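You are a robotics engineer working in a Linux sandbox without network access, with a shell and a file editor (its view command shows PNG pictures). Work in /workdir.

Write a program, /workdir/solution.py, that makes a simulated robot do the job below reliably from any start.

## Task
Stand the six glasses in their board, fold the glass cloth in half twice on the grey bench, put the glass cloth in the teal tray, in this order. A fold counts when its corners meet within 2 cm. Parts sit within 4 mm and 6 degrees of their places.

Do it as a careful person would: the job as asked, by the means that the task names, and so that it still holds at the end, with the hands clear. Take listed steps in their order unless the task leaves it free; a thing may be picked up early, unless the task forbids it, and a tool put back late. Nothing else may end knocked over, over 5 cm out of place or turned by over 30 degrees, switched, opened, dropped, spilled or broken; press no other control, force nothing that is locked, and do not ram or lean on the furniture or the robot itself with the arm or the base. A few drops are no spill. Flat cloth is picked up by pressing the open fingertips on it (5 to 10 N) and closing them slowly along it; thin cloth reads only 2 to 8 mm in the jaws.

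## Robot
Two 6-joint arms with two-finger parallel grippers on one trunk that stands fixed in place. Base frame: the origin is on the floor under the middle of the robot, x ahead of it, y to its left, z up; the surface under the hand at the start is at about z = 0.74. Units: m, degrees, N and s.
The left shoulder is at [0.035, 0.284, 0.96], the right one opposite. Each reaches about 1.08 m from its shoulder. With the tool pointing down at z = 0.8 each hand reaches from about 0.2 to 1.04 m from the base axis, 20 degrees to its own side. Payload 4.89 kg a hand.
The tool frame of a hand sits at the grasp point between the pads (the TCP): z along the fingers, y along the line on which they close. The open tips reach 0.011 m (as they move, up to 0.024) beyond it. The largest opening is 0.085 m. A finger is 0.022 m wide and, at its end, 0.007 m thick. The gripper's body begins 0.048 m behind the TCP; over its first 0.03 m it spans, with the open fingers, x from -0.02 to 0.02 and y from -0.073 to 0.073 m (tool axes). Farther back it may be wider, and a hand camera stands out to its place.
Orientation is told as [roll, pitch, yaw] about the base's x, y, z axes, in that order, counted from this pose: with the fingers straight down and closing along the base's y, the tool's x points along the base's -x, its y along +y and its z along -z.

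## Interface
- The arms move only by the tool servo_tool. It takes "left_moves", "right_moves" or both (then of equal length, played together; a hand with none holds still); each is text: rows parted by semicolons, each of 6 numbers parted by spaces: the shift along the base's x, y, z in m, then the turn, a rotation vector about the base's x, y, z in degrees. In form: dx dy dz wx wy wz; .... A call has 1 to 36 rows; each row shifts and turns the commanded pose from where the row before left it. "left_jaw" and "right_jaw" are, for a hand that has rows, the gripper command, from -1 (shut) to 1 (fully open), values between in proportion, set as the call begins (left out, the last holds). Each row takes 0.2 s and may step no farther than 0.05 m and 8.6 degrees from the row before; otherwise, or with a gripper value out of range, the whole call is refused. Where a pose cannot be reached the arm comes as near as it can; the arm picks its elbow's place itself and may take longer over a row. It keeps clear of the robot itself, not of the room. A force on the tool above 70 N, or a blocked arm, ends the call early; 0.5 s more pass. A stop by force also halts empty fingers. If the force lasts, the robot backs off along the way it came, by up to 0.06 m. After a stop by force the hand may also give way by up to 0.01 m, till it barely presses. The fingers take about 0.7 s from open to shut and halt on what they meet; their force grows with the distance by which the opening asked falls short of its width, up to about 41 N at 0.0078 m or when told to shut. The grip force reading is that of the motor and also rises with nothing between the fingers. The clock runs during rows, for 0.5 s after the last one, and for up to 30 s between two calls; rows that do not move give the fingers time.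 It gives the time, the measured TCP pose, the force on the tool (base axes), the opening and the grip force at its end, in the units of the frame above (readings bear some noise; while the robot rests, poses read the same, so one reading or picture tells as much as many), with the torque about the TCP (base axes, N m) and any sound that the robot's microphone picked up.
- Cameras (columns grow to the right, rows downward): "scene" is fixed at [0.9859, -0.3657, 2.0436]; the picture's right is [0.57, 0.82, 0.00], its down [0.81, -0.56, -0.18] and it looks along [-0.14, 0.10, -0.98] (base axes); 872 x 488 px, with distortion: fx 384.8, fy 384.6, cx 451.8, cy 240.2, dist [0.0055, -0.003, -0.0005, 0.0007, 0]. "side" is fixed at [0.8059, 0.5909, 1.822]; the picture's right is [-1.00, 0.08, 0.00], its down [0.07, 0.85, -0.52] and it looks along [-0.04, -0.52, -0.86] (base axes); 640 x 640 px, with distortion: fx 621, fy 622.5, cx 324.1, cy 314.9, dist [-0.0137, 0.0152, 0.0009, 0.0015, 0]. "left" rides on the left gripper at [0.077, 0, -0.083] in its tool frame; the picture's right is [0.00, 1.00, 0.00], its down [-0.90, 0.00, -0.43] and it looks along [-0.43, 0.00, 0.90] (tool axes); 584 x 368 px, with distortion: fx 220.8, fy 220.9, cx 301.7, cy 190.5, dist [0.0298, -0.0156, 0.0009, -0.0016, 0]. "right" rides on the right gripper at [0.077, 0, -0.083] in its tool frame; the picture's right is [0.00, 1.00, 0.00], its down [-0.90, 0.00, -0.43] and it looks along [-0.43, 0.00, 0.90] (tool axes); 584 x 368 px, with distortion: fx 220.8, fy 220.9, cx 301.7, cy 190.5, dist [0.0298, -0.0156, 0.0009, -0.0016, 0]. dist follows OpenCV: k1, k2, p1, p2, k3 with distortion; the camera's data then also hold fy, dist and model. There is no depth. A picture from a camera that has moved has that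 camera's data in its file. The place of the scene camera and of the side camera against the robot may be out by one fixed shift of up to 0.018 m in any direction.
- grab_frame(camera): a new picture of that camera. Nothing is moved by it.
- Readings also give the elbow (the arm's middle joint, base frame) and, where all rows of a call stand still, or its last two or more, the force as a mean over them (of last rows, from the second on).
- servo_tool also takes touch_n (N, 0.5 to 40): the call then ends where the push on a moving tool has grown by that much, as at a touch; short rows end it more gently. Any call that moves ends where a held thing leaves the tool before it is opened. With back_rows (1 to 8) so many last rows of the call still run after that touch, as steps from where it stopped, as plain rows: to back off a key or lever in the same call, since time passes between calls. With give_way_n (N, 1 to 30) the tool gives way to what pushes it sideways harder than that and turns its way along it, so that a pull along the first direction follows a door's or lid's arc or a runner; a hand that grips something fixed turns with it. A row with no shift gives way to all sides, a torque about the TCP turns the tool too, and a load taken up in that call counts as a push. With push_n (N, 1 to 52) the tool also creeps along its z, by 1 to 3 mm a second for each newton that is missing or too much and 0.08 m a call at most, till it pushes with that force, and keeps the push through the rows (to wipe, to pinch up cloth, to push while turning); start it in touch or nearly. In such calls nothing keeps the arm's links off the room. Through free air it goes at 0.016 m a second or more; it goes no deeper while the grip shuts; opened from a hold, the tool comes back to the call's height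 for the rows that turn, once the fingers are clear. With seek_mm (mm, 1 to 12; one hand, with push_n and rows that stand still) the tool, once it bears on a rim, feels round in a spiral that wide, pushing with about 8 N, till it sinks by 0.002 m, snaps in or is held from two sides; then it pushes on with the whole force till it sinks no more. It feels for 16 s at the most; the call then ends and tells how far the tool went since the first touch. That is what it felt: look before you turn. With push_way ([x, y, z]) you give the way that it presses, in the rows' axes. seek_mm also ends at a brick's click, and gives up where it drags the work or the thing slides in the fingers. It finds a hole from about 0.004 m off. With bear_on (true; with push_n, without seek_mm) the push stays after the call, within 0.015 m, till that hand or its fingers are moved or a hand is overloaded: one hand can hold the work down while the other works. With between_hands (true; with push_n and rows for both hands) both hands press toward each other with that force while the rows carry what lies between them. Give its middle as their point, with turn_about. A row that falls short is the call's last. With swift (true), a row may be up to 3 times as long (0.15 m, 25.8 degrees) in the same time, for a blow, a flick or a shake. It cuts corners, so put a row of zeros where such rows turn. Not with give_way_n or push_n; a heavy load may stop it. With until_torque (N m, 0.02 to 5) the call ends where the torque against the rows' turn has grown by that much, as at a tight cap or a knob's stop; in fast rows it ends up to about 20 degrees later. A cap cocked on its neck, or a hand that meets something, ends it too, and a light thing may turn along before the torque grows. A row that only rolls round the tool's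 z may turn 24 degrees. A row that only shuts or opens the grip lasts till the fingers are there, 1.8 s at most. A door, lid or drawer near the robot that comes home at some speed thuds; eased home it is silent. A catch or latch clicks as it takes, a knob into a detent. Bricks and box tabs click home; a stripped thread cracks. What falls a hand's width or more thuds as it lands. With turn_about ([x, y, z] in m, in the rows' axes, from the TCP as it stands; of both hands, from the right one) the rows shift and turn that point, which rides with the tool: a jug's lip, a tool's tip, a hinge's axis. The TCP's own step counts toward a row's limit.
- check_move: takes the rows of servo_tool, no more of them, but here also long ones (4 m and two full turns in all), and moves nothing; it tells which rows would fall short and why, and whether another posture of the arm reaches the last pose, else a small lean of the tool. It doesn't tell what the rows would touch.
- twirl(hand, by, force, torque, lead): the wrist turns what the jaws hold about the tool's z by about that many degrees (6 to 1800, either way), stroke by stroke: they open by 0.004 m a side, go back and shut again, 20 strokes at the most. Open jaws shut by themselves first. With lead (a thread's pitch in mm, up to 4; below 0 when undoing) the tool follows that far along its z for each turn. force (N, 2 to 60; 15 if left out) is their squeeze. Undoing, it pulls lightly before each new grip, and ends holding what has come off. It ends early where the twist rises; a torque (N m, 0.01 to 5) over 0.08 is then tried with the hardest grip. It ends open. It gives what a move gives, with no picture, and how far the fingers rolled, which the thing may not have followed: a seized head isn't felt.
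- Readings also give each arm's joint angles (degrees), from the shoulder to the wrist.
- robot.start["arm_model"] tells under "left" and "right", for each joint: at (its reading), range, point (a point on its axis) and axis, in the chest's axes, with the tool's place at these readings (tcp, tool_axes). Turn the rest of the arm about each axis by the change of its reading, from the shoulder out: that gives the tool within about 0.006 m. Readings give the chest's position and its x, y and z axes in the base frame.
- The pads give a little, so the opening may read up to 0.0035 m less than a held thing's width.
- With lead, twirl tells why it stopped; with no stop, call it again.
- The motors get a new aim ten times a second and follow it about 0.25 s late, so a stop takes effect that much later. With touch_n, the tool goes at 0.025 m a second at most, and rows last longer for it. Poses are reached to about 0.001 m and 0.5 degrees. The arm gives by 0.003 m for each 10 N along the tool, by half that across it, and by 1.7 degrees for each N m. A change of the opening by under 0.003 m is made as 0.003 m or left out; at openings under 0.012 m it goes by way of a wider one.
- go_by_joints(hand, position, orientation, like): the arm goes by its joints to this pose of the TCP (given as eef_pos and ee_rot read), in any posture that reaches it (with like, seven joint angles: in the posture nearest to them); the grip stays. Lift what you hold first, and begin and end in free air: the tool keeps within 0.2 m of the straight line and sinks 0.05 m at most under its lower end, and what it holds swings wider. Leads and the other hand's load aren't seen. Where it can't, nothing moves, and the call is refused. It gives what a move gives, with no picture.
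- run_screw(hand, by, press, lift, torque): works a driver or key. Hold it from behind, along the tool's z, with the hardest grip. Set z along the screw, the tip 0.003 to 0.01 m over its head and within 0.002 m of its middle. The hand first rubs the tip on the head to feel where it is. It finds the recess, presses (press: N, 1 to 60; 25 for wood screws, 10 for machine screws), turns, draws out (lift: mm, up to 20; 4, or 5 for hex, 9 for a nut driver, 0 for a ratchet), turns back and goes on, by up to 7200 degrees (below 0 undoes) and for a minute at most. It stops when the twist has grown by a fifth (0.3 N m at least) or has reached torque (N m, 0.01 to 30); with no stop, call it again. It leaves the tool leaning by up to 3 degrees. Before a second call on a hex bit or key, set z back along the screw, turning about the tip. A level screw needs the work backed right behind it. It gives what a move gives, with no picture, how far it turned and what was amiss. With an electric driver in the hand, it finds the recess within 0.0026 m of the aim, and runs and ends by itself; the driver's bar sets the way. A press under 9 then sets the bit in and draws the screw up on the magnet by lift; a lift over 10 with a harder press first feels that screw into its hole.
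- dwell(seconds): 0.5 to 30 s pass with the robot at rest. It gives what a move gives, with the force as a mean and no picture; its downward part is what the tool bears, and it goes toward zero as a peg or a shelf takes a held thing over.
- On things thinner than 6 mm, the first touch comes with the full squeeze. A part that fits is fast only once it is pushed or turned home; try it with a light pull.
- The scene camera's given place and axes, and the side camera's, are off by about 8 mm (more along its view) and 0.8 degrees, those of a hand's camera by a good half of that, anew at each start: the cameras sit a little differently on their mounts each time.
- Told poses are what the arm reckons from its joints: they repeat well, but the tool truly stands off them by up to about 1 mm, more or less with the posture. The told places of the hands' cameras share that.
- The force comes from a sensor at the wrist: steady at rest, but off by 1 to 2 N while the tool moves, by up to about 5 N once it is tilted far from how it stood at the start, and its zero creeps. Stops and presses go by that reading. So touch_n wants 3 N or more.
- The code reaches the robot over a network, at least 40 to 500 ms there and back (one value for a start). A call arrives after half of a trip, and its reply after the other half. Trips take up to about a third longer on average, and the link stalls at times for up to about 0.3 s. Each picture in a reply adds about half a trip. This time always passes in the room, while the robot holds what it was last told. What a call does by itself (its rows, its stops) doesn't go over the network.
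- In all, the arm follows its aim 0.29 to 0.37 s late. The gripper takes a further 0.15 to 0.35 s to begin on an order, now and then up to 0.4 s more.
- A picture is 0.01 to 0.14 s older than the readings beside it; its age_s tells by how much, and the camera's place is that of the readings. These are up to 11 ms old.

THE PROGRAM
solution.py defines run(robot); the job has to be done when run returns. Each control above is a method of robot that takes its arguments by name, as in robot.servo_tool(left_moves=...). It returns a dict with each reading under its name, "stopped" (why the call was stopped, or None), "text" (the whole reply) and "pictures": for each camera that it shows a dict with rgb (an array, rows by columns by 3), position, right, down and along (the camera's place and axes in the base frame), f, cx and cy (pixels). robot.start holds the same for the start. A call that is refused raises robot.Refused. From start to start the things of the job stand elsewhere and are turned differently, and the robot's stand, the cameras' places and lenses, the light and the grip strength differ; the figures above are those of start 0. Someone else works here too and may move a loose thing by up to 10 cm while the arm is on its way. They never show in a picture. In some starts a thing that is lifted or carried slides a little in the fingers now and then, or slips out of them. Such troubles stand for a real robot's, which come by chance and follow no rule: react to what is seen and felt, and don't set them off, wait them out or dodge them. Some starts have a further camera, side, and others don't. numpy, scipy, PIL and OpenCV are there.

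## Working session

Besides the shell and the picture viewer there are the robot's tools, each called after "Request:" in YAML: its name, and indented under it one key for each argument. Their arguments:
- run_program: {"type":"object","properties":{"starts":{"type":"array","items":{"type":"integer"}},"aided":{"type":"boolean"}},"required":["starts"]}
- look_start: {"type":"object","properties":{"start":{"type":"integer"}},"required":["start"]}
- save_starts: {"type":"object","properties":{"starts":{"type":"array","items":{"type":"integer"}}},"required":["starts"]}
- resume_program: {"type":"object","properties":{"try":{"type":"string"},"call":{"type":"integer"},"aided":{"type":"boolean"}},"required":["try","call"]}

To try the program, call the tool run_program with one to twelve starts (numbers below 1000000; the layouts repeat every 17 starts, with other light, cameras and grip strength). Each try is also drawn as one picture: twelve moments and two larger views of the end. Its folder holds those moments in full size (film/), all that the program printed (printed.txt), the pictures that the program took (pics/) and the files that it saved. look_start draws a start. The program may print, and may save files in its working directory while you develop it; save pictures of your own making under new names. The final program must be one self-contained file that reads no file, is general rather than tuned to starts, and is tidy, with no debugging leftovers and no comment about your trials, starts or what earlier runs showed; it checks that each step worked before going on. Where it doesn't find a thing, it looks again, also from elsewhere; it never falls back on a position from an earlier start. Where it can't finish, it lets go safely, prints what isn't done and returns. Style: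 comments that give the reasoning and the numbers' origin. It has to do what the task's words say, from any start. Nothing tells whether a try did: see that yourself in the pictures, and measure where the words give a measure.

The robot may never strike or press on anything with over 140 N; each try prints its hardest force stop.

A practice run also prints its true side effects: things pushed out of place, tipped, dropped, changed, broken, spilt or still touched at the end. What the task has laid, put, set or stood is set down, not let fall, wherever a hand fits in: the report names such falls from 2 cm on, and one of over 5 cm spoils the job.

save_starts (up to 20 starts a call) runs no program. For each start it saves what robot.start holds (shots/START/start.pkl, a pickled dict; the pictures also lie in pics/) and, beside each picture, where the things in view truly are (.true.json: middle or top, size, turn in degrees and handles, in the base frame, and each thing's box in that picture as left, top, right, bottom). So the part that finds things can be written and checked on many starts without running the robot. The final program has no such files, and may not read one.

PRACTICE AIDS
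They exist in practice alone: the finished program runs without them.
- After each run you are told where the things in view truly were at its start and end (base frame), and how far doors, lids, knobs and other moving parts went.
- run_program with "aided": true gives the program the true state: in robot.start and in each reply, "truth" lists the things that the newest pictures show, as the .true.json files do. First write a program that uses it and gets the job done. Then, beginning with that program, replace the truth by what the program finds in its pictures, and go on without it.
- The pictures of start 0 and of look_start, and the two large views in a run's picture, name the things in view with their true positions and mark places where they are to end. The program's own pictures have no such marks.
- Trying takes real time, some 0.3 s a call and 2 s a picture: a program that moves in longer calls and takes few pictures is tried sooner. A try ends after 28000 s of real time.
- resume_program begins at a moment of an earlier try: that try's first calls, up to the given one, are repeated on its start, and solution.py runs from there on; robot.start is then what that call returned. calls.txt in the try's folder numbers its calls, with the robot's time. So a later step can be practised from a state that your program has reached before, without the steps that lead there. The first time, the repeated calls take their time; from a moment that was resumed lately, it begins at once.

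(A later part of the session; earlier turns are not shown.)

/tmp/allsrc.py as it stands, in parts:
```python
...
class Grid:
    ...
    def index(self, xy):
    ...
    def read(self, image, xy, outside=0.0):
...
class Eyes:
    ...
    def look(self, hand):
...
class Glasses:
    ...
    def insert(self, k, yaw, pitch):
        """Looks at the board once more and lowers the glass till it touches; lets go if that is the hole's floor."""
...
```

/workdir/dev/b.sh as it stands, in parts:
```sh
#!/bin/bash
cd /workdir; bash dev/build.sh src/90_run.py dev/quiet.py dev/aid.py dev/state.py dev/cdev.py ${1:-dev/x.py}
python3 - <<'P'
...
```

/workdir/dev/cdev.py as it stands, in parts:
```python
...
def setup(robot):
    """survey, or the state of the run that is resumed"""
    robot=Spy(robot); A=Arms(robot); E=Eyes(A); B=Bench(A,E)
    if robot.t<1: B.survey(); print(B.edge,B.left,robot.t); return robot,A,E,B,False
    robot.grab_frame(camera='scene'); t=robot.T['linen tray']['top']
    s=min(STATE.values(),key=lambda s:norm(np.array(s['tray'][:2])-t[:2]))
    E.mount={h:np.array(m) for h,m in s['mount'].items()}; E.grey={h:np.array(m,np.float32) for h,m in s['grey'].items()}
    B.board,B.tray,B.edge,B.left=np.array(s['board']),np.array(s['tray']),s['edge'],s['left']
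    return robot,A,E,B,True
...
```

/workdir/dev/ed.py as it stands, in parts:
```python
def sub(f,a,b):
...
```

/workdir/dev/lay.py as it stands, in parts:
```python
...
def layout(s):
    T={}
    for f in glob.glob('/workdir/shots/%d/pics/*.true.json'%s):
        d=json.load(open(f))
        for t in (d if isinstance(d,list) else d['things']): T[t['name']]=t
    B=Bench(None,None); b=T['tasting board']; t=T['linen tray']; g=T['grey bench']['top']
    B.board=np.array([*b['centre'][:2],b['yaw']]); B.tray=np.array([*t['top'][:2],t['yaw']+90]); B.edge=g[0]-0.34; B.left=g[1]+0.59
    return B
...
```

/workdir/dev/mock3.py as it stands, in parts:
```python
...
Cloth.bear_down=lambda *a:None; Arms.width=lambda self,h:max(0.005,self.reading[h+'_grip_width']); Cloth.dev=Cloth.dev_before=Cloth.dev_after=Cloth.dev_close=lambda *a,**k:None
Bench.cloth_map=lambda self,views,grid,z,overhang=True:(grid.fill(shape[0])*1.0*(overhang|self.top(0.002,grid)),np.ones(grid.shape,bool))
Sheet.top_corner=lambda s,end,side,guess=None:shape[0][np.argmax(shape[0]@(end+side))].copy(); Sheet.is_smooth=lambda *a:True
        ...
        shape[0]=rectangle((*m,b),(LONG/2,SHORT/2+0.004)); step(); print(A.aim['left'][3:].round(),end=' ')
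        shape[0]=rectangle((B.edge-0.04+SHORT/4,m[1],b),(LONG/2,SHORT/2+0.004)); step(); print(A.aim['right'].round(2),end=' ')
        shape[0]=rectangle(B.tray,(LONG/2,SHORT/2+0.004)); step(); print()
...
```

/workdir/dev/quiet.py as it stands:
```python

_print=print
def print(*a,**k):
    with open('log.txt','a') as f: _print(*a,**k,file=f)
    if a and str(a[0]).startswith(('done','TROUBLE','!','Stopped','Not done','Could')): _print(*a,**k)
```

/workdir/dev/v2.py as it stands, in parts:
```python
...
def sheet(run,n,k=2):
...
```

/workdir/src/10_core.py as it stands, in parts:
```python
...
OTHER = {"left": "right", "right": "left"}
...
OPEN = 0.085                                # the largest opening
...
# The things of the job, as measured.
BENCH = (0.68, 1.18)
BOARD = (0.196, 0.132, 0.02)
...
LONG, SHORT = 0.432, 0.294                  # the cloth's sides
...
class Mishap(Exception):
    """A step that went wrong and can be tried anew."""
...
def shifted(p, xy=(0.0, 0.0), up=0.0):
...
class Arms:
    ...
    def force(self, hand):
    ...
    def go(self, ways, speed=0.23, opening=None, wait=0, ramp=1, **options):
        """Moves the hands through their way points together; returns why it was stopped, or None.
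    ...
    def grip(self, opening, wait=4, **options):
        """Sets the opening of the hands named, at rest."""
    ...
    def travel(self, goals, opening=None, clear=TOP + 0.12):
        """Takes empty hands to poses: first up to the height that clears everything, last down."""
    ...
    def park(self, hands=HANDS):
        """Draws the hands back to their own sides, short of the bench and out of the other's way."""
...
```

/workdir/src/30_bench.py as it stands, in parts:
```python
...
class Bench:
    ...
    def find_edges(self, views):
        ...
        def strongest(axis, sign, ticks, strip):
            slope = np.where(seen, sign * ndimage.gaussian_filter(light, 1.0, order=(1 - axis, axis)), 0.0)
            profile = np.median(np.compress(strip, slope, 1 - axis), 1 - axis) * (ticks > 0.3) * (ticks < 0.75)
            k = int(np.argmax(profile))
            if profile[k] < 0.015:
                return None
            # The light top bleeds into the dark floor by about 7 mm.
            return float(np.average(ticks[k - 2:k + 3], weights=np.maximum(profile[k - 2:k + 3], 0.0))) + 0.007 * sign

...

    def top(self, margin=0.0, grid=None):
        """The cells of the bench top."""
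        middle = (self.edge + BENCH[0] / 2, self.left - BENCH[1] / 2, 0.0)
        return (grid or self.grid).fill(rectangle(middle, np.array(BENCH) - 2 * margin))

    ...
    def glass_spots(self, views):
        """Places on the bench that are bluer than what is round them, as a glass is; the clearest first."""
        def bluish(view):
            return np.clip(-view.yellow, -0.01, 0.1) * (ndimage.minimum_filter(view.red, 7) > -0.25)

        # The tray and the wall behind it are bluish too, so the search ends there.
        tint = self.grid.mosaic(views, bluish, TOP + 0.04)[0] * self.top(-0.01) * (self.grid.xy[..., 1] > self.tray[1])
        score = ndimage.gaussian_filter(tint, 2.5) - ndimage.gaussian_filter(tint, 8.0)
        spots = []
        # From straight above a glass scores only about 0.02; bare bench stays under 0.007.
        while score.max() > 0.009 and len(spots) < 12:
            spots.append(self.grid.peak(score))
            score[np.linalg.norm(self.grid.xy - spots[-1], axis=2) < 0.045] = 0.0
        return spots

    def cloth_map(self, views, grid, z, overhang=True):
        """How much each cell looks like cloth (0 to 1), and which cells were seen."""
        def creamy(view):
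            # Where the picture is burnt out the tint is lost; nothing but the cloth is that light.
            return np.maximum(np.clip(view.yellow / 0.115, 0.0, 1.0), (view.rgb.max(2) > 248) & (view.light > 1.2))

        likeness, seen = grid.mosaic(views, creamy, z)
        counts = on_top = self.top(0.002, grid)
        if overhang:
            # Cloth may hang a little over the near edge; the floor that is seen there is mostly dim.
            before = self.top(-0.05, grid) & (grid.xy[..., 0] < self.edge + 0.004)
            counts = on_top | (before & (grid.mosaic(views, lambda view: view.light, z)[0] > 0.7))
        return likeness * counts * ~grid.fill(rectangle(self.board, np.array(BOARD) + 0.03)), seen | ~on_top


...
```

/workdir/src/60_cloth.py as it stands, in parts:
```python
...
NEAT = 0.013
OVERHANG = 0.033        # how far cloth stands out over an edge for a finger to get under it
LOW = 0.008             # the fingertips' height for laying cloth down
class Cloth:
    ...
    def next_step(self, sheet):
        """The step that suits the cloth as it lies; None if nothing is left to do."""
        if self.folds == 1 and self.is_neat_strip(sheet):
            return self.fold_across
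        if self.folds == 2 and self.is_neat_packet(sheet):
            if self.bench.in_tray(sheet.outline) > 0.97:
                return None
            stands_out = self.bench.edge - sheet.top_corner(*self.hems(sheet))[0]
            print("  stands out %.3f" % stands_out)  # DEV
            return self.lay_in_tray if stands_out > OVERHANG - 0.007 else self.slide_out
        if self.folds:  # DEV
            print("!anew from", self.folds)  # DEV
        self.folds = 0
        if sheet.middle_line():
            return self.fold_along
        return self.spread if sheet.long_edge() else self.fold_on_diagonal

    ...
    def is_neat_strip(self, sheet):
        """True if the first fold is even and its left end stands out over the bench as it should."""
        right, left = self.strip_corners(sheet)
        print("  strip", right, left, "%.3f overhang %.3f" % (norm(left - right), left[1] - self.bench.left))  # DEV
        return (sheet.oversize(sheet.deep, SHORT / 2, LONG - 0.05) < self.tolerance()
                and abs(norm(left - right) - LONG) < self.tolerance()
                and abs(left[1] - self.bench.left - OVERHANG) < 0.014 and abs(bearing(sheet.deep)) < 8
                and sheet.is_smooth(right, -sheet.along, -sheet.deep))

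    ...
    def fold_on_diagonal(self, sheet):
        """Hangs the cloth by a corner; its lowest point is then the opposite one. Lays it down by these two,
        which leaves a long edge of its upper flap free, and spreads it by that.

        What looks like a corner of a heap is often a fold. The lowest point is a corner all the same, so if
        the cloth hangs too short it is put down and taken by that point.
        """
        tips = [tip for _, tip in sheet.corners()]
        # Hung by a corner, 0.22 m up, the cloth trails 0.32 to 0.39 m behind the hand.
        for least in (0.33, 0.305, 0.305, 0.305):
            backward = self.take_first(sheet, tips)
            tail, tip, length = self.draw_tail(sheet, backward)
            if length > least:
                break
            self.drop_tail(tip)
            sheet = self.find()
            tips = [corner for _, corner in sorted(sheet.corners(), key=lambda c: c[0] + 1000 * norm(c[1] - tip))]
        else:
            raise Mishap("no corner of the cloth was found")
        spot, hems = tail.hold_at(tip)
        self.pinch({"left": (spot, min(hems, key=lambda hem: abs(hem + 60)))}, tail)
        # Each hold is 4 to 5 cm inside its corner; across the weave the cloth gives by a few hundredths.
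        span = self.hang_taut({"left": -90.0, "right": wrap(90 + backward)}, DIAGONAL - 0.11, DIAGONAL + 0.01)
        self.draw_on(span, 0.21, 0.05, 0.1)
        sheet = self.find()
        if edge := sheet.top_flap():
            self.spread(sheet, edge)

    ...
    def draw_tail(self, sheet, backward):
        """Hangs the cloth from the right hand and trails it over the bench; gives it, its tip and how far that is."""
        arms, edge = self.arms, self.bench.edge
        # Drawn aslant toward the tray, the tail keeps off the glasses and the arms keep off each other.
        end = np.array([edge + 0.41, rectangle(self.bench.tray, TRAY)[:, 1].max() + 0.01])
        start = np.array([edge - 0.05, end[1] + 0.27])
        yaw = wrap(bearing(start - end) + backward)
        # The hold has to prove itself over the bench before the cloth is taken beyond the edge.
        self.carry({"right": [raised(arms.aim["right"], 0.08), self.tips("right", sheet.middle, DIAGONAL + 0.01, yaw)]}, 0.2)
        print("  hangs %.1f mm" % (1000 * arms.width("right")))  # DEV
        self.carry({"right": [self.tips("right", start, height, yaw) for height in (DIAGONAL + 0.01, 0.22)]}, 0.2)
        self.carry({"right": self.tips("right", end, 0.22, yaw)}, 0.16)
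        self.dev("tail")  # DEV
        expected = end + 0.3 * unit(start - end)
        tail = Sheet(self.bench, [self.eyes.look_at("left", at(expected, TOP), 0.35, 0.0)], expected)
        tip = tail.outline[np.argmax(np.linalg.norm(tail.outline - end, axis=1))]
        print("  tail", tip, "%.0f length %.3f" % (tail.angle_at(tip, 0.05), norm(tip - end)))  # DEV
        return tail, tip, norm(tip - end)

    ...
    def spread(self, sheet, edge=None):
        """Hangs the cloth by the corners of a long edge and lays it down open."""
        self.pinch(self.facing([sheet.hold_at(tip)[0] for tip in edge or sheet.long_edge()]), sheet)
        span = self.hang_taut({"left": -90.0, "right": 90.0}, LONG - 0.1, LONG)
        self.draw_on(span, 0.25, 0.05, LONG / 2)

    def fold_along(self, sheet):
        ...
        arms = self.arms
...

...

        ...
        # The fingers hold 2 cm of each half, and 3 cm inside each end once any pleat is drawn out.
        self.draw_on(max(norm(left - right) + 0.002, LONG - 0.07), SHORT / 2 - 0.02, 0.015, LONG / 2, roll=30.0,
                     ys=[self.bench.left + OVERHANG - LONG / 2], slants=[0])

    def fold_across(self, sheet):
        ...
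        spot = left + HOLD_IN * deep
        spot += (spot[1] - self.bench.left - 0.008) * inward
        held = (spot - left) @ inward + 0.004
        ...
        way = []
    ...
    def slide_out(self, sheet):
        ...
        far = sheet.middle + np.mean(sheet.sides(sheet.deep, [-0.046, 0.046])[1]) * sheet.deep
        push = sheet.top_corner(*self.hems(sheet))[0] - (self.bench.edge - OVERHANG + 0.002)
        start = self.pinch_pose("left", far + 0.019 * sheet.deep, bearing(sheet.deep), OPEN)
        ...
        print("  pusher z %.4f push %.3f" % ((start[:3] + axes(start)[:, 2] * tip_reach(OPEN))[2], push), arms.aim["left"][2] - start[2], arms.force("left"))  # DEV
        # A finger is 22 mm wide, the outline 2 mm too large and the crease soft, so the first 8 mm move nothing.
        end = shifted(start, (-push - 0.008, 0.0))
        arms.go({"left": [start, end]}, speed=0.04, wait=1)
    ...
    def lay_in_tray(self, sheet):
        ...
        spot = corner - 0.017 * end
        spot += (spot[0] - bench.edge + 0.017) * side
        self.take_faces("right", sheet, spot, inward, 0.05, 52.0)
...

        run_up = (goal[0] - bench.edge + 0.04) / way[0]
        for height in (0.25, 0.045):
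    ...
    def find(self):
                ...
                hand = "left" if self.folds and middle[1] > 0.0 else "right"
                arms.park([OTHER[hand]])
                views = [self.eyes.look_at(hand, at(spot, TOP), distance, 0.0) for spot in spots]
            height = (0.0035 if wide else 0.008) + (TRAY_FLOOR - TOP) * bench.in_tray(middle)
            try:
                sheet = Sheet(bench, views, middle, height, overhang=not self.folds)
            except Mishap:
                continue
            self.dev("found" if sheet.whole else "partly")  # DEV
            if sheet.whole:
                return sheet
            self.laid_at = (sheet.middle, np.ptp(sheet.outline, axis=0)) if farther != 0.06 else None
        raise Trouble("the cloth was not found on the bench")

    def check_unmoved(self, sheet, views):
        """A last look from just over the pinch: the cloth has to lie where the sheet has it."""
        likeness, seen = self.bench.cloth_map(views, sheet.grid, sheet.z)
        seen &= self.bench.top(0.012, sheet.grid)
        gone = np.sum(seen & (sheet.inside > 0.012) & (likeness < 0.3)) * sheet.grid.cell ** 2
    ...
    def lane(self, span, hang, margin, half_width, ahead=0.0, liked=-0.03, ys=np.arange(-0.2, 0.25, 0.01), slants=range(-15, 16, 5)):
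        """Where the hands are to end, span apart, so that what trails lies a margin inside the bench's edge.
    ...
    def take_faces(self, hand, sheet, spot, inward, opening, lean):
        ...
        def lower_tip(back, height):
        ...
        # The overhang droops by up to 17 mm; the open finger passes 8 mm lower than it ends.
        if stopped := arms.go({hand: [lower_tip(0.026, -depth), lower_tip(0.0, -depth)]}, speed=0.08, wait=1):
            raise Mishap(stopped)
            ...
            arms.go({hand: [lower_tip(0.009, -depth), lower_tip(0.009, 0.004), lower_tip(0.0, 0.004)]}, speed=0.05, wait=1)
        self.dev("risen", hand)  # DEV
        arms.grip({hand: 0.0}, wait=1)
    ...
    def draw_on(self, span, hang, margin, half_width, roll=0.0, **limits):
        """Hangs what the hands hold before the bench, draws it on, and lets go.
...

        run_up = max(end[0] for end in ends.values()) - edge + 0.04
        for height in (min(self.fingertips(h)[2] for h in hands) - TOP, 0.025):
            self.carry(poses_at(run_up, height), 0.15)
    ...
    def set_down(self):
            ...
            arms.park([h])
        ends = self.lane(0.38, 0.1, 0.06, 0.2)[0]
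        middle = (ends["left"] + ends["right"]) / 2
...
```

```bash
cd /workdir && python3 - <<'P'
import sys; sys.path.insert(0,'dev')
from ed import *
sub('src/10_core.py','BENCH = (0.68, 1.18)','BENCH = (0.70, 1.20)')
f='src/30_bench.py'
sub(f,'''            # The light top bleeds into the dark floor by about 7 mm.
            return float(np.average(ticks[k - 2:k + 3], weights=np.maximum(profile[k - 2:k + 3], 0.0))) + 0.007 * sign''','''            return float(np.average(ticks[k - 2:k + 3], weights=np.maximum(profile[k - 2:k + 3], 0.0)))''')
sub(f,'''    def top(self, margin=0.0, grid=None):
        """The cells of the bench top."""''','''    def top(self, margin=0.008, grid=None):
        """The cells of the bench top, but for a margin along its blurred edges."""''')
sub(f,'self.top(-0.01)','self.top(0.0)')
sub(f,'self.top(0.002, grid)','self.top(0.008, grid)')
sub(f,'self.top(-0.05, grid) & (grid.xy[..., 0] < self.edge + 0.004)','self.top(-0.042, grid) & (grid.xy[..., 0] < self.edge + 0.012)')
f='src/60_cloth.py'
sub(f,'OVERHANG = 0.033 ','OVERHANG = 0.024 ')
sub(f,'stands_out > OVERHANG - 0.007 else','stands_out > OVERHANG - 0.008 else')
sub(f,'OVERHANG) < 0.014 and','OVERHANG) < 0.011 and')
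sub(f,'[edge + 0.41,','[edge + 0.417,')
sub(f,'[edge - 0.05, end[1]','[edge - 0.043, end[1]')
sub(f,'(spot[1] - self.bench.left - 0.008) * inward','(spot[1] - self.bench.left + 0.001) * inward')
sub(f,'(self.bench.edge - OVERHANG + 0.002)','(self.bench.edge - OVERHANG + 0.003)')
sub(f,'''so the first 8 mm move nothing.
        end = shifted(start, (-push - 0.008, 0.0))''','''so the first 14 mm move nothing.
        end = shifted(start, (-push - 0.014, 0.0))''')
sub(f,'bench.edge + 0.017) * side','bench.edge + 0.008) * side')
sub(f,'(goal[0] - bench.edge + 0.04)','(goal[0] - bench.edge + 0.035)')
sub(f,'- edge + 0.04\n','- edge + 0.033\n')
sub(f,'self.bench.top(0.012, sheet.grid)','self.bench.top(0.02, sheet.grid)')
sub(f,'self.draw_on(span, 0.21, 0.05, 0.1)','self.draw_on(span, 0.21, 0.057, 0.1)')
sub(f,'self.draw_on(span, 0.25, 0.05, LONG / 2)','self.draw_on(span, 0.25, 0.057, LONG / 2)')
sub(f,'SHORT / 2 - 0.02, 0.015, LONG / 2','SHORT / 2 - 0.02, 0.022, LONG / 2')
sub(f,'self.lane(0.38, 0.1, 0.06, 0.2)','self.lane(0.38, 0.1, 0.067, 0.2)')
s=open(f).read(); a=s.index('        arms.park([OTHER[hand]])\n        arms.travel({hand: lower_tip('); b=s.index('        self.dev("risen"')
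s=s[:a]+'''        arms.park([OTHER[hand]])
        arms.travel({hand: lower_tip(0.03, 0.04)}, {hand: OPEN})
        self.check_unmoved(sheet, [self.eyes.look(hand)])
        # The finger goes down beside the overhang, which droops by up to 17 mm, and comes up 4 mm or more off the edge.
        if stopped := arms.go({hand: [lower_tip(0.03, -depth), lower_tip(0.009, -depth)]}, speed=0.08, wait=1, touch_n=15):
            raise Mishap(stopped)
        arms.grip({hand: opening})
        self.dev("under", hand)  # DEV
        f0 = arms.force(hand)  # DEV
        if arms.go({hand: lower_tip(0.009, 0.004)}, speed=0.05, touch_n=8):
            print("!hooked", f0, arms.force(hand), arms.aim[hand] - lower_tip(0.009, 0.004))  # DEV
            arms.go({hand: [lower_tip(0.016, -depth), lower_tip(0.016, 0.004)]}, speed=0.05)      # it caught on the edge
        arms.go({hand: lower_tip(0.0, 0.004)}, speed=0.05, wait=1)
'''+s[b:]
s=s.replace('''speed=0.08, wait=1, touch_n=15):''','''speed=0.08, wait=1):''')
open(f,'w').write(s)
sub('dev/cdev.py',"s['edge'],s['left']","s['edge']-0.009,s['left']+0.009")
P
sed -i 's/self.top(0.002,grid)/self.top(0.008,grid)/; s/B.edge-0.04+SHORT/B.edge-0.022+SHORT/' dev/mock3.py; sed -i 's/B.edge=g\[0\]-0.34; B.left=g\[1\]+0.59/B.edge=g[0]-0.349; B.left=g[1]+0.599/' dev/lay.py; bash dev/b.sh; python3 dev/mock3.py 0 2>&1 | cut -c1-140 | head -20; cat dev/mock4.py | head -30
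```

```text
0 edge 0.48 [0.577 0.257] fold_across slide_out [ 0.  0. -0.] lay_in_tray [ 0.82 -0.5   0.88  0.   -0.   52.  ] None 
1 edge 0.43 [0.527 0.257] fold_across slide_out [ 0. -0. -0.] lay_in_tray [ 0.84 -0.54  0.88 -0.   -0.   56.54] None 
2 edge 0.43 [0.527 0.457] fold_across slide_out [ 0. -0.  0.] lay_in_tray [ 0.78 -0.41  0.88 -0.    0.   32.02] None 
3 edge 0.53 [0.627 0.357] fold_across slide_out [ 0. -0.  0.] lay_in_tray [ 0.95 -0.39  0.88  1.51  6.07 76.  ] None 
4 edge 0.53 [0.627 0.357] fold_across slide_out [ 0. -0. -0.] lay_in_tray [ 0.91 -0.47  0.88  1.01  3.3  72.96] None 
5 edge 0.48 [0.577 0.307] fold_across slide_out [ 0. -0.  0.] lay_in_tray [ 0.91 -0.51  0.88  3.25  4.28 52.76] None 
6 edge 0.43 [0.527 0.307] fold_across slide_out [0. 0. 0.] lay_in_tray [ 0.72 -0.49  0.88  0.   -0.   41.05] None 
7 edge 0.43 [0.527 0.407] fold_across slide_out [-0.  0. -0.] lay_in_tray [ 0.84 -0.48  0.88  0.   -0.   44.  ] None 
8 edge 0.58 [0.677 0.357] fold_across slide_out [ 0. -0.  0.] lay_in_tray [ 0.91 -0.41  0.88  2.92  4.02 54.  ] None 
9 edge 0.48 [0.577 0.257] fold_across slide_out [-0. -0.  0.] lay_in_tray [ 0.9  -0.53  0.88  0.22  0.98 77.65] None 
10 edge 0.43 [0.527 0.257] fold_across slide_out [0. 0. 0.] lay_in_tray [ 0.75 -0.59  0.88  0.   -0.   64.  ] None 
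11 edge 0.53 [0.627 0.407] fold_across slide_out [-0. -0. -0.] lay_in_tray [ 0.83 -0.47  0.88 -0.   -0.   46.  ] None 
12 edge 0.43 [0.527 0.257] fold_across slide_out [-0.  0. -0.] lay_in_tray [ 0.85 -0.54  0.88  0.05  0.19 76.  ] None 
13 edge 0.43 [0.527 0.407] fold_across slide_out [-0.  0. -0.] lay_in_tray [ 0.85 -0.48  0.88  0.   -0.   43.  ] None 
14 edge 0.48 [0.577 0.357] fold_across slide_out [-0. -0.  0.] lay_in_tray [ 0.89 -0.54  0.88  2.55  3.26 52.  ] None 
15 edge 0.58 [0.677 0.457] fold_across slide_out [-0. -0. -0.] lay_in_tray [ 0.92 -0.35  0.88  4.03  4.47 48.  ] None 
16 edge 0.53 [0.627 0.257] fold_across slide_out [-0.  0.  0.] lay_in_tray [ 0.82 -0.55  0.88  0.   -0.   55.  ] None 
"""dev: the whole cloth chain on the stand-in, with a heap, a tail and so on as plain shapes"""
exec(open('/workdir/dev/mock3.py').read().split('for s in range(17)')[0])
for s in (1,8,15):
    r=Spy(Mock()); A=Arms(r); E=Eyes(A); B=Bench(A,E); L=lay.layout(s); B.board,B.tray,B.edge,B.left=L.board,L.tray,L.edge,L.left
    C=Cloth(A,E,B); shape=[rectangle((B.edge+0.2,-0.05,20),(0.16,0.2))]
    def force(h): return np.array([0,-SIDE[h]*3.0*(norm(C.fingertips('left')-C.fingertips('right'))>taut[0]),0.0])
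    A.force=force; taut=[0.46]
    dt=C.draw_tail
    def draw_tail(sheet,b):
        end=np.array([B.edge+0.41,rectangle(B.tray,TRAY)[:,1].max()+0.01]); w=unit(np.array([-0.46,0.27]))
        shape[0]=np.array([end+0.35*w,end+0.25*w+0.1*across(w),end+0.1*w,end+0.25*w-0.1*across(w)]); return dt(sheet,b)
    C.draw_tail=draw_tail
    C.dev=lambda tag,*a,**k: tag in('taut','drawn','over','laid') and print(s,tag,C.holding,C.fingertips('left').round(3),C.fingertips('right').round(3))
    Sheet.top_flap=lambda s:None
    C.fold_on_diagonal(C.find()); print(C.holding,[round(A.reading[h+'_grip_width'],3) for h in HANDS])
    taut[0]=0.38; m=np.array([B.edge+0.18,0.09]); shape[0]=rectangle((*m,90),(LONG,SHORT)); C.laid_at=None; C.spread(C.find()); C.laid_at=None
    C.fold_along(C.find()); print(C.holding)
```

```bash
cd /workdir && cp -r src old/src_072 && bash dev/b.sh; python3 dev/mock4.py 0 2>&1 | tail -5 | cut -c1-150
```

```text
[] [0.085, 0.085]
15 taut ['left', 'right'] [0.701 0.172 1.07 ] [ 0.701 -0.212  1.07 ]
15 drawn ['left', 'right'] [0.888 0.409 0.748] [0.888 0.031 0.748]
15 drawn ['left', 'right'] [0.73  0.645 0.753] [0.73  0.269 0.753]
[]
```

Request:
run_program:
  starts: [102,104,105,107,109,110,111,112,114,115,117,118]
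  aided: true

```text
start 102: the program ran to its end; ended at 837 s after 427 calls; force stops 0; side effects: none; picture: runs/072_start102/film.png
truly, at the start (base frame, m): tasting board middle [0.894, 0.167, 0.75], turned -154.0 degrees; tasting glass middle [0.617, -0.039, 0.77], turned -131.0 degrees; tasting glass middle [0.7, 0.235, 0.77], turned 172.0 degrees; tasting glass middle [0.541, 0.29, 0.77], turned -137.0 degrees; tasting glass middle [0.581, 0.105, 0.77], turned -35.0 degrees; tasting glass middle [0.691, 0.316, 0.77], turned -8.0 degrees; tasting glass middle [0.746, -0.007, 0.77], turned -59.0 degrees; glass cloth middle [0.657, -0.157, 0.761], its own corners [[0.655, -0.058, 0.755], [0.741, -0.105, 0.742], [0.697, -0.145, 0.794], [0.507, -0.246, 0.744]], 26% lying open; grey bench top [0.83, -0.15, 0.74], turned -90.0 degrees; linen tray top [0.722, -0.43, 0.744], turned -93.0 degrees; teal tray middle [0.722, -0.43, 0.752], turned -93.0 degrees
truly, at the end (base frame, m): tasting board middle [0.894, 0.167, 0.75], turned -154.0 degrees; tasting glass middle [0.851, 0.111, 0.776], turned -132.0 degrees; tasting glass middle [0.965, 0.165, 0.776], turned 172.0 degrees; tasting glass middle [0.822, 0.168, 0.776], turned -137.0 degrees; tasting glass middle [0.879, 0.196, 0.776], turned -35.0 degrees; tasting glass middle [0.937, 0.222, 0.776], turned -7.0 degrees; tasting glass middle [0.908, 0.138, 0.776], turned -59.0 degrees; glass cloth middle [0.677, -0.096, 0.744], its own corners [[0.805, -0.286, 0.771], [0.588, -0.28, 0.743], [0.513, 0.107, 0.742], [0.744, 0.111, 0.749]], 74% lying open; grey bench top [0.83, -0.15, 0.74], turned -90.0 degrees; linen tray top [0.722, -0.43, 0.744], turned -93.0 degrees; teal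 tray middle [0.722, -0.43, 0.752], turned -93.0 degrees
!mishap stopped in row 5 (right hand): the held thing left the tool;
!anew from 2
Stopped: out of dev time
Not done: fold the cloth twice and lay it in the tray; see that the glasses still stand in the board
done 427 836.7

start 104: the program ran to its end; ended at 639 s after 308 calls; force stops 0; side effects: none; picture: runs/072_start104/film.png
truly, at the start (base frame, m): tasting board middle [0.833, 0.342, 0.75], turned 157.0 degrees; tasting glass middle [0.593, 0.562, 0.77], turned 136.0 degrees; tasting glass middle [0.509, 0.332, 0.77], turned -74.0 degrees; tasting glass middle [0.515, 0.234, 0.77], turned -79.0 degrees; tasting glass middle [0.587, 0.458, 0.77], turned -24.0 degrees; tasting glass middle [0.5, 0.462, 0.77], turned 110.0 degrees; tasting glass middle [0.715, 0.194, 0.77], turned 75.0 degrees; glass cloth middle [0.621, 0.023, 0.762], its own corners [[0.606, 0.121, 0.758], [0.689, 0.069, 0.742], [0.659, 0.037, 0.802], [0.529, -0.084, 0.741]], 24% lying open; grey bench top [0.78, 0.05, 0.74], turned -90.0 degrees; linen tray top [0.714, -0.316, 0.744], turned -113.0 degrees; teal tray middle [0.714, -0.316, 0.752], turned -113.0 degrees
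truly, at the end (base frame, m): tasting board middle [0.833, 0.342, 0.75], turned 157.0 degrees; tasting glass middle [0.845, 0.37, 0.776], turned 136.0 degrees; tasting glass middle [0.821, 0.312, 0.776], turned -74.0 degrees; tasting glass middle [0.762, 0.335, 0.776], turned -79.0 degrees; tasting glass middle [0.881, 0.287, 0.776], turned -23.0 degrees; tasting glass middle [0.787, 0.395, 0.776], turned 110.0 degrees; tasting glass middle [0.904, 0.346, 0.776], turned 75.0 degrees; glass cloth middle [0.706, -0.326, 0.751], its own corners [[0.791, -0.414, 0.753], [0.791, -0.407, 0.755], [0.792, -0.423, 0.751], [0.795, -0.415, 0.752]], 24% lying open; grey bench top [0.78, 0.05, 0.74], turned -90.0 degrees; linen tray top [0.738, -0.36, 0.744], turned -112.0 degrees
done 308 638.4

start 105: the program ran to its end; ended at 674 s after 350 calls; force stops 0; side effects: none; picture: runs/072_start105/film.png
truly, at the start (base frame, m): tasting board middle [0.916, 0.388, 0.75], turned 165.0 degrees; tasting glass middle [0.629, 0.261, 0.77], turned -47.0 degrees; tasting glass middle [0.908, 0.243, 0.77], turned 74.0 degrees; tasting glass middle [0.833, 0.11, 0.77], turned -156.0 degrees; tasting glass middle [0.706, 0.118, 0.77], turned -37.0 degrees; tasting glass middle [0.708, 0.327, 0.77], turned 107.0 degrees; tasting glass middle [0.69, 0.443, 0.77], turned 165.0 degrees; glass cloth middle [0.832, -0.084, 0.76], its own corners [[0.799, 0.018, 0.756], [0.896, -0.015, 0.742], [0.862, -0.078, 0.783], [0.759, -0.196, 0.742]], 27% lying open; grey bench top [0.88, -0.05, 0.74], turned -90.0 degrees; linen tray top [0.853, -0.368, 0.744], turned -69.0 degrees
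truly, at the end (base frame, m): tasting board middle [0.917, 0.388, 0.75], turned 165.0 degrees; tasting glass middle [0.863, 0.436, 0.776], turned -47.0 degrees; tasting glass middle [0.987, 0.404, 0.776], turned 74.0 degrees; tasting glass middle [0.908, 0.357, 0.776], turned -156.0 degrees; tasting glass middle [0.847, 0.374, 0.776], turned -37.0 degrees; tasting glass middle [0.97, 0.341, 0.776], turned 107.0 degrees; tasting glass middle [0.924, 0.418, 0.776], turned 165.0 degrees; glass cloth middle [0.842, -0.359, 0.748], its own corners [[0.959, -0.4, 0.749], [0.965, -0.397, 0.748], [0.963, -0.395, 0.746], [0.953, -0.391, 0.745]], 26% lying open; grey bench top [0.88, -0.05, 0.74], turned -90.0 degrees; linen tray top [0.853, -0.368, 0.744], turned -69.0 degrees
done 350 674.0

start 107: the program ran to its end; ended at 892 s after 472 calls; force stops 0; side effects: none; picture: runs/072_start107/film.png
truly, at the start (base frame, m): tasting board middle [0.835, 0.333, 0.75], turned -116.0 degrees; tasting glass middle [0.576, 0.397, 0.77], turned -102.0 degrees; tasting glass middle [0.811, 0.048, 0.77], turned 12.0 degrees; tasting glass middle [0.544, 0.223, 0.77], turned 3.0 degrees; tasting glass middle [0.559, 0.308, 0.77], turned -167.0 degrees; tasting glass middle [0.663, 0.265, 0.77], turned 31.0 degrees; tasting glass middle [0.637, 0.118, 0.77], turned 179.0 degrees; glass cloth middle [0.748, -0.069, 0.761], its own corners [[0.79, 0.032, 0.752], [0.822, -0.057, 0.742], [0.776, -0.072, 0.796], [0.632, -0.12, 0.741]], 24% lying open; grey bench top [0.83, -0.1, 0.74], turned -90.0 degrees; linen tray top [0.813, -0.443, 0.744], turned -93.0 degrees; teal tray middle [0.813, -0.443, 0.752], turned -93.0 degrees
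truly, at the end (base frame, m): tasting board middle [0.835, 0.333, 0.75], turned -116.0 degrees; tasting glass middle [0.836, 0.404, 0.776], turned -102.0 degrees; tasting glass middle [0.864, 0.318, 0.776], turned 12.0 degrees; tasting glass middle [0.779, 0.289, 0.776], turned 3.0 degrees; tasting glass middle [0.807, 0.346, 0.776], turned -167.0 degrees; tasting glass middle [0.892, 0.375, 0.776], turned 30.0 degrees; tasting glass middle [0.836, 0.261, 0.776], turned 178.0 degrees; glass cloth middle [0.868, -0.282, 0.765], its own corners [[0.813, -0.32, 0.746], [0.856, -0.324, 0.741], [0.927, -0.269, 0.741], [0.895, -0.22, 0.748]], 12% lying open; grey bench top [0.83, -0.1, 0.74], turned -90.0 degrees; linen tray top [0.813, -0.443, 0.744], turned -93.0 degrees
!anew from 2
!mishap stopped in row 12 (right hand): the held thing left the tool
!anew from 2
Stopped: out of dev time
Not done: fold the cloth twice and lay it in the tray; see that the glasses still stand in the board
done 472 892.3

start 109: the program ran to its end; ended at 858 s after 436 calls; force stops 0; side effects: none; picture: runs/072_start109/film.png
truly, at the start (base frame, m): tasting board middle [0.876, 0.242, 0.75], turned 19.0 degrees; tasting glass middle [0.677, 0.318, 0.77], turned -43.0 degrees; tasting glass middle [0.755, 0.432, 0.77], turned -142.0 degrees; tasting glass middle [0.616, 0.231, 0.77], turned 120.0 degrees; tasting glass middle [0.513, 0.418, 0.77], turned -33.0 degrees; tasting glass middle [0.603, 0.341, 0.77], turned -2.0 degrees; tasting glass middle [0.559, 0.116, 0.77], turned 153.0 degrees; glass cloth middle [0.673, -0.078, 0.76], its own corners [[0.639, 0.025, 0.749], [0.738, -0.01, 0.742], [0.674, -0.071, 0.792], [0.599, -0.199, 0.741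]], 25% lying open; grey bench top [0.78, 0.0, 0.74], turned -90.0 degrees; linen tray top [0.757, -0.401, 0.744], turned -101.0 degrees
truly, at the end (base frame, m): tasting board middle [0.876, 0.242, 0.75], turned 19.0 degrees; tasting glass middle [0.928, 0.292, 0.776], turned -43.0 degrees; tasting glass middle [0.947, 0.232, 0.776], turned -142.0 degrees; tasting glass middle [0.887, 0.212, 0.776], turned 120.0 degrees; tasting glass middle [0.806, 0.251, 0.776], turned -33.0 degrees; tasting glass middle [0.866, 0.271, 0.776], turned -1.0 degrees; tasting glass middle [0.826, 0.191, 0.776], turned 153.0 degrees; glass cloth middle [0.762, -0.198, 0.748], its own corners [[0.912, -0.233, 0.769], [0.789, -0.246, 0.748], [0.568, -0.186, 0.746], [0.55, -0.205, 0.741]], 41% lying open; grey bench top [0.78, 0.0, 0.74], turned -90.0 degrees; linen tray top [0.757, -0.401, 0.744], turned -101.0 degrees
!anew from 2
!anew from 2
Stopped: out of dev time
Not done: fold the cloth twice and lay it in the tray; see that the glasses still stand in the board
done 436 857.6

start 110: the program ran to its end; ended at 973 s after 404 calls; force stops 0; side effects: none; picture: runs/072_start110/film.png
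truly, at the start (base frame, m): tasting board middle [1.088, 0.204, 0.75], turned 81.0 degrees; tasting glass middle [0.725, 0.057, 0.77], turned 22.0 degrees; tasting glass middle [0.771, 0.211, 0.77], turned -41.0 degrees; tasting glass middle [0.94, 0.311, 0.77], turned -54.0 degrees; tasting glass middle [0.709, 0.341, 0.77], turned 93.0 degrees; tasting glass middle [0.847, 0.316, 0.77], turned -154.0 degrees; tasting glass middle [0.667, 0.15, 0.77], turned 0.0 degrees; glass cloth middle [0.778, -0.061, 0.76], its own corners [[0.795, 0.048, 0.744], [0.844, -0.031, 0.741], [0.831, -0.075, 0.784], [0.607, -0.096, 0.741]], 26% lying open; grey bench top [0.93, -0.05, 0.74], turned -90.0 degrees; linen tray top [0.819, -0.345, 0.744], turned -91.0 degrees; teal tray middle [0.819, -0.345, 0.752], turned -91.0 degrees
truly, at the end (base frame, m): tasting board middle [1.056, 0.209, 0.75], turned 80.0 degrees; tasting glass middle [1.025, 0.214, 0.776], turned 22.0 degrees; tasting glass middle [1.099, 0.265, 0.776], turned -41.0 degrees; tasting glass middle [1.077, 0.14, 0.776], turned -59.0 degrees; tasting glass middle [1.035, 0.277, 0.776], turned 93.0 degrees; tasting glass middle [1.088, 0.203, 0.776], turned -154.0 degrees; tasting glass middle [1.013, 0.151, 0.776], turned 0.0 degrees; glass cloth middle [0.802, 0.069, 0.745], its own corners [[0.875, 0.325, 0.741], [0.63, 0.165, 0.743], [0.829, -0.177, 0.759], [0.698, -0.049, 0.741]], 52% lying open; grey bench top [0.93, -0.05, 0.74], turned -90.0 degrees; linen tray top [0.819, -0.345, 0.744], turned -91.0 degrees
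!anew from 2
!mishap the cloth has moved
!mishap the cloth has moved
Stopped: out of dev time
Not done: fold the cloth twice and lay it in the tray; see that the glasses still stand in the board
done 404 973.2

start 111: the program ran to its end; ended at 854 s after 395 calls; force stops 0; side effects: none; picture: runs/072_start111/film.png
truly, at the start (base frame, m): tasting board middle [0.954, 0.17, 0.75], turned -10.0 degrees; tasting glass middle [0.629, -0.028, 0.77], turned -60.0 degrees; tasting glass middle [0.565, 0.27, 0.77], turned -62.0 degrees; tasting glass middle [0.796, 0.238, 0.77], turned -148.0 degrees; tasting glass middle [0.644, 0.319, 0.77], turned 99.0 degrees; tasting glass middle [0.625, 0.056, 0.77], turned -147.0 degrees; tasting glass middle [0.765, 0.095, 0.77], turned 74.0 degrees; glass cloth middle [0.71, -0.12, 0.759], its own corners [[0.714, -0.016, 0.759], [0.785, -0.084, 0.742], [0.727, -0.116, 0.787], [0.61, -0.21, 0.741]], 26% lying open; grey bench top [0.83, -0.15, 0.74], turned -90.0 degrees; linen tray top [0.798, -0.503, 0.744], turned -67.0 degrees; teal tray middle [0.798, -0.503, 0.752], turned -67.0 degrees
truly, at the end (base frame, m): tasting board middle [0.954, 0.17, 0.75], turned -10.0 degrees; tasting glass middle [0.886, 0.15, 0.776], turned -60.0 degrees; tasting glass middle [0.897, 0.212, 0.776], turned -62.0 degrees; tasting glass middle [1.012, 0.127, 0.776], turned -148.0 degrees; tasting glass middle [0.959, 0.201, 0.776], turned 99.0 degrees; tasting glass middle [0.949, 0.138, 0.776], turned -146.0 degrees; tasting glass middle [1.023, 0.19, 0.776], turned 74.0 degrees; glass cloth middle [0.791, -0.496, 0.751], its own corners [[0.915, -0.512, 0.745], [0.916, -0.521, 0.751], [0.912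, -0.524, 0.758], [0.902, -0.532, 0.758]], 25% lying open; grey bench top [0.83, -0.15, 0.74], turned -90.0 degrees; linen tray top [0.798, -0.503, 0.744], turned -67.0 degrees
done 395 853.7

start 112: the program ran to its end; ended at 948 s after 517 calls; force stops 0; side effects: none; picture: runs/072_start112/film.png
truly, at the start (base frame, m): tasting board middle [0.842, 0.12, 0.75], turned -93.0 degrees; tasting glass middle [0.48, 0.275, 0.77], turned -144.0 degrees; tasting glass middle [0.577, -0.047, 0.77], turned -52.0 degrees; tasting glass middle [0.57, 0.277, 0.77], turned 70.0 degrees; tasting glass middle [0.693, 0.267, 0.77], turned -98.0 degrees; tasting glass middle [0.517, 0.067, 0.77], turned -159.0 degrees; tasting glass middle [0.667, 0.094, 0.77], turned -168.0 degrees; glass cloth middle [0.625, -0.151, 0.76], its own corners [[0.619, -0.05, 0.751], [0.695, -0.106, 0.742], [0.664, -0.148, 0.794], [0.468, -0.236, 0.741]], 26% lying open; grey bench top [0.78, -0.15, 0.74], turned -90.0 degrees; linen tray top [0.643, -0.548, 0.744], turned -81.0 degrees; teal tray middle [0.643, -0.548, 0.752], turned -81.0 degrees
truly, at the end (base frame, m): tasting board middle [0.842, 0.12, 0.75], turned -93.0 degrees; tasting glass middle [0.813, 0.185, 0.776], turned -144.0 degrees; tasting glass middle [0.807, 0.058, 0.776], turned -52.0 degrees; tasting glass middle [0.877, 0.183, 0.776], turned 70.0 degrees; tasting glass middle [0.874, 0.119, 0.776], turned -97.0 degrees; tasting glass middle [0.81, 0.122, 0.776], turned -167.0 degrees; tasting glass middle [0.871, 0.055, 0.776], turned -169.0 degrees; glass cloth middle [0.623, -0.545, 0.748], its own corners [[0.742, -0.593, 0.759], [0.744, -0.594, 0.755], [0.735, -0.597, 0.752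], [0.716, -0.585, 0.745]], 26% lying open; grey bench top [0.78, -0.15, 0.74], turned -90.0 degrees; linen tray top [0.643, -0.548, 0.744], turned -81.0 degrees; teal tray middle [0.643, -0.548, 0.752], turned -81.0 degrees
!anew from 2
done 517 947.5

start 114: the program ran to its end; ended at 552 s after 320 calls; force stops 0; side effects: none; picture: runs/072_start114/film.png
truly, at the start (base frame, m): tasting board middle [0.809, 0.263, 0.75], turned -27.0 degrees; tasting glass middle [0.522, 0.305, 0.77], turned 127.0 degrees; tasting glass middle [0.651, 0.163, 0.77], turned -5.0 degrees; tasting glass middle [0.59, -0.035, 0.77], turned -42.0 degrees; tasting glass middle [0.559, 0.206, 0.77], turned 0.0 degrees; tasting glass middle [0.699, -0.005, 0.77], turned 46.0 degrees; tasting glass middle [0.606, 0.283, 0.77], turned -37.0 degrees; glass cloth middle [0.647, -0.143, 0.761], its own corners [[0.637, -0.041, 0.75], [0.723, -0.073, 0.742], [0.672, -0.156, 0.782], [0.527, -0.256, 0.744]], 27% lying open; grey bench top [0.78, -0.15, 0.74], turned -90.0 degrees; linen tray top [0.743, -0.516, 0.744], turned -69.0 degrees; teal tray middle [0.743, -0.516, 0.752], turned -69.0 degrees
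truly, at the end (base frame, m): tasting board middle [0.809, 0.263, 0.75], turned -27.0 degrees; tasting glass middle [0.766, 0.319, 0.776], turned 127.0 degrees; tasting glass middle [0.88, 0.263, 0.776], turned -5.0 degrees; tasting glass middle [0.737, 0.264, 0.776], turned -36.0 degrees; tasting glass middle [0.823, 0.293, 0.776], turned -5.0 degrees; tasting glass middle [0.794, 0.234, 0.776], turned 36.0 degrees; tasting glass middle [0.851, 0.206, 0.776], turned -37.0 degrees; glass cloth middle [0.728, -0.507, 0.747], its own corners [[0.854, -0.531, 0.746], [0.85, -0.53, 0.745], [0.848, -0.534, 0.756], [0.849, -0.533, 0.753]], 27% lying open; grey bench top [0.78, -0.15, 0.74], turned -90.0 degrees; linen tray top [0.743, -0.516, 0.744], turned -69.0 degrees
done 320 552.1

start 115: the program ran to its end; ended at 525 s after 296 calls; force stops 0; side effects: none; picture: runs/072_start115/film.png
truly, at the start (base frame, m): tasting board middle [0.737, 0.31, 0.75], turned -180.0 degrees; tasting glass middle [0.53, 0.127, 0.77], turned 22.0 degrees; tasting glass middle [0.524, 0.303, 0.77], turned 49.0 degrees; tasting glass middle [0.538, 0.222, 0.77], turned -60.0 degrees; tasting glass middle [0.586, 0.404, 0.77], turned -4.0 degrees; tasting glass middle [0.487, 0.446, 0.77], turned 46.0 degrees; tasting glass middle [0.633, 0.189, 0.77], turned 57.0 degrees; glass cloth middle [0.656, 0.014, 0.76], its own corners [[0.661, 0.115, 0.752], [0.726, 0.056, 0.742], [0.669, 0.001, 0.787], [0.541, -0.053, 0.743]], 26% lying open; grey bench top [0.78, 0.0, 0.74], turned -90.0 degrees; linen tray top [0.773, -0.403, 0.744], turned -102.0 degrees
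truly, at the end (base frame, m): tasting board middle [0.737, 0.31, 0.75], turned -180.0 degrees; tasting glass middle [0.674, 0.278, 0.776], turned 22.0 degrees; tasting glass middle [0.738, 0.343, 0.776], turned 49.0 degrees; tasting glass middle [0.737, 0.279, 0.776], turned -60.0 degrees; tasting glass middle [0.801, 0.343, 0.776], turned -4.0 degrees; tasting glass middle [0.673, 0.342, 0.776], turned 46.0 degrees; tasting glass middle [0.802, 0.279, 0.776], turned 57.0 degrees; glass cloth middle [0.779, -0.379, 0.75], its own corners [[0.833, -0.476, 0.782], [0.847, -0.473, 0.785], [0.841, -0.473, 0.775], [0.841, -0.443, 0.769]], 25% lying open; grey bench top [0.78, 0.0, 0.74], turned -90.0 degrees; linen tray top [0.973, -0.521, 0.744], turned -105.0 degrees
done 296 525.0

start 117: the program ran to its end; ended at 866 s after 397 calls; force stops 0; side effects: none; picture: runs/072_start117/film.png
truly, at the start (base frame, m): tasting board middle [1.043, 0.325, 0.75], turned -11.0 degrees; tasting glass middle [0.814, 0.331, 0.77], turned -97.0 degrees; tasting glass middle [0.658, 0.196, 0.77], turned 71.0 degrees; tasting glass middle [0.811, 0.542, 0.77], turned -35.0 degrees; tasting glass middle [0.723, 0.519, 0.77], turned 46.0 degrees; tasting glass middle [0.86, 0.452, 0.77], turned -24.0 degrees; tasting glass middle [0.705, 0.29, 0.77], turned -51.0 degrees; glass cloth middle [0.78, -0.032, 0.76], its own corners [[0.812, 0.062, 0.747], [0.846, -0.014, 0.741], [0.829, -0.044, 0.756], [0.61, -0.091, 0.741]], 27% lying open; grey bench top [0.93, 0.05, 0.74], turned -90.0 degrees; linen tray top [0.838, -0.274, 0.744], turned -97.0 degrees; teal tray middle [0.838, -0.274, 0.752], turned -97.0 degrees
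truly, at the end (base frame, m): tasting board middle [1.043, 0.325, 0.75], turned -11.0 degrees; tasting glass middle [1.1, 0.283, 0.776], turned -92.0 degrees; tasting glass middle [0.975, 0.307, 0.776], turned 71.0 degrees; tasting glass middle [1.049, 0.357, 0.776], turned -36.0 degrees; tasting glass middle [0.986, 0.369, 0.776], turned 46.0 degrees; tasting glass middle [1.113, 0.346, 0.776], turned -24.0 degrees; tasting glass middle [1.038, 0.294, 0.776], turned -49.0 degrees; glass cloth middle [0.736, 0.183, 0.755], its own corners [[0.741, 0.226, 0.741], [0.731, 0.326, 0.765], [0.822, 0.13, 0.741], [0.706, 0.12, 0.741]], 26% lying open; grey bench top [0.93, 0.05, 0.74], turned -90.0 degrees; linen tray top [0.838, -0.274, 0.744], turned -97.0 degrees
!mishap stopped in row 5 (right hand): the held thing left the tool;
!mishap the right hand does not reach [ 0.98 -0.1 ]
!mishap stopped in row 19 (right hand): the held thing left the tool
Stopped: out of dev time
Not done: fold the cloth twice and lay it in the tray; see that the glasses still stand in the board
done 397 866.2

start 118: the program ran to its end; ended at 545 s after 298 calls; force stops 0; side effects: none; picture: runs/072_start118/film.png
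truly, at the start (base frame, m): tasting board middle [0.9, 0.047, 0.75], turned 78.0 degrees; tasting glass middle [0.579, 0.269, 0.77], turned 174.0 degrees; tasting glass middle [0.638, 0.183, 0.77], turned 113.0 degrees; tasting glass middle [0.689, 0.097, 0.77], turned -173.0 degrees; tasting glass middle [0.887, 0.327, 0.77], turned 121.0 degrees; tasting glass middle [0.767, 0.125, 0.77], turned 70.0 degrees; tasting glass middle [0.651, -0.058, 0.77], turned 99.0 degrees; glass cloth middle [0.686, -0.209, 0.762], its own corners [[0.662, -0.109, 0.753], [0.755, -0.137, 0.742], [0.72, -0.196, 0.793], [0.595, -0.318, 0.741]], 25% lying open; grey bench top [0.88, -0.15, 0.74], turned -90.0 degrees; linen tray top [0.724, -0.484, 0.744], turned -90.0 degrees; teal tray middle [0.724, -0.484, 0.752], turned -90.0 degrees
truly, at the end (base frame, m): tasting board middle [0.901, 0.047, 0.75], turned 78.0 degrees; tasting glass middle [0.884, 0.115, 0.776], turned 174.0 degrees; tasting glass middle [0.871, 0.053, 0.776], turned 118.0 degrees; tasting glass middle [0.933, 0.041, 0.776], turned -170.0 degrees; tasting glass middle [0.945, 0.102, 0.776], turned 120.0 degrees; tasting glass middle [0.918, -0.023, 0.776], turned 70.0 degrees; tasting glass middle [0.856, -0.009, 0.776], turned 99.0 degrees; glass cloth middle [0.718, -0.477, 0.748], its own corners [[0.826, -0.542, 0.754], [0.814, -0.545, 0.76], [0.828, -0.539, 0.745], [0.825, -0.543, 0.745]], 26% lying open; grey bench top [0.88, -0.15, 0.74], turned -90.0 degrees; linen tray top [0.724, -0.484, 0.744], turned -90.0 degrees; teal tray middle [0.724, -0.484, 0.752], turned -90.0 degrees
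done 298 545.2
```

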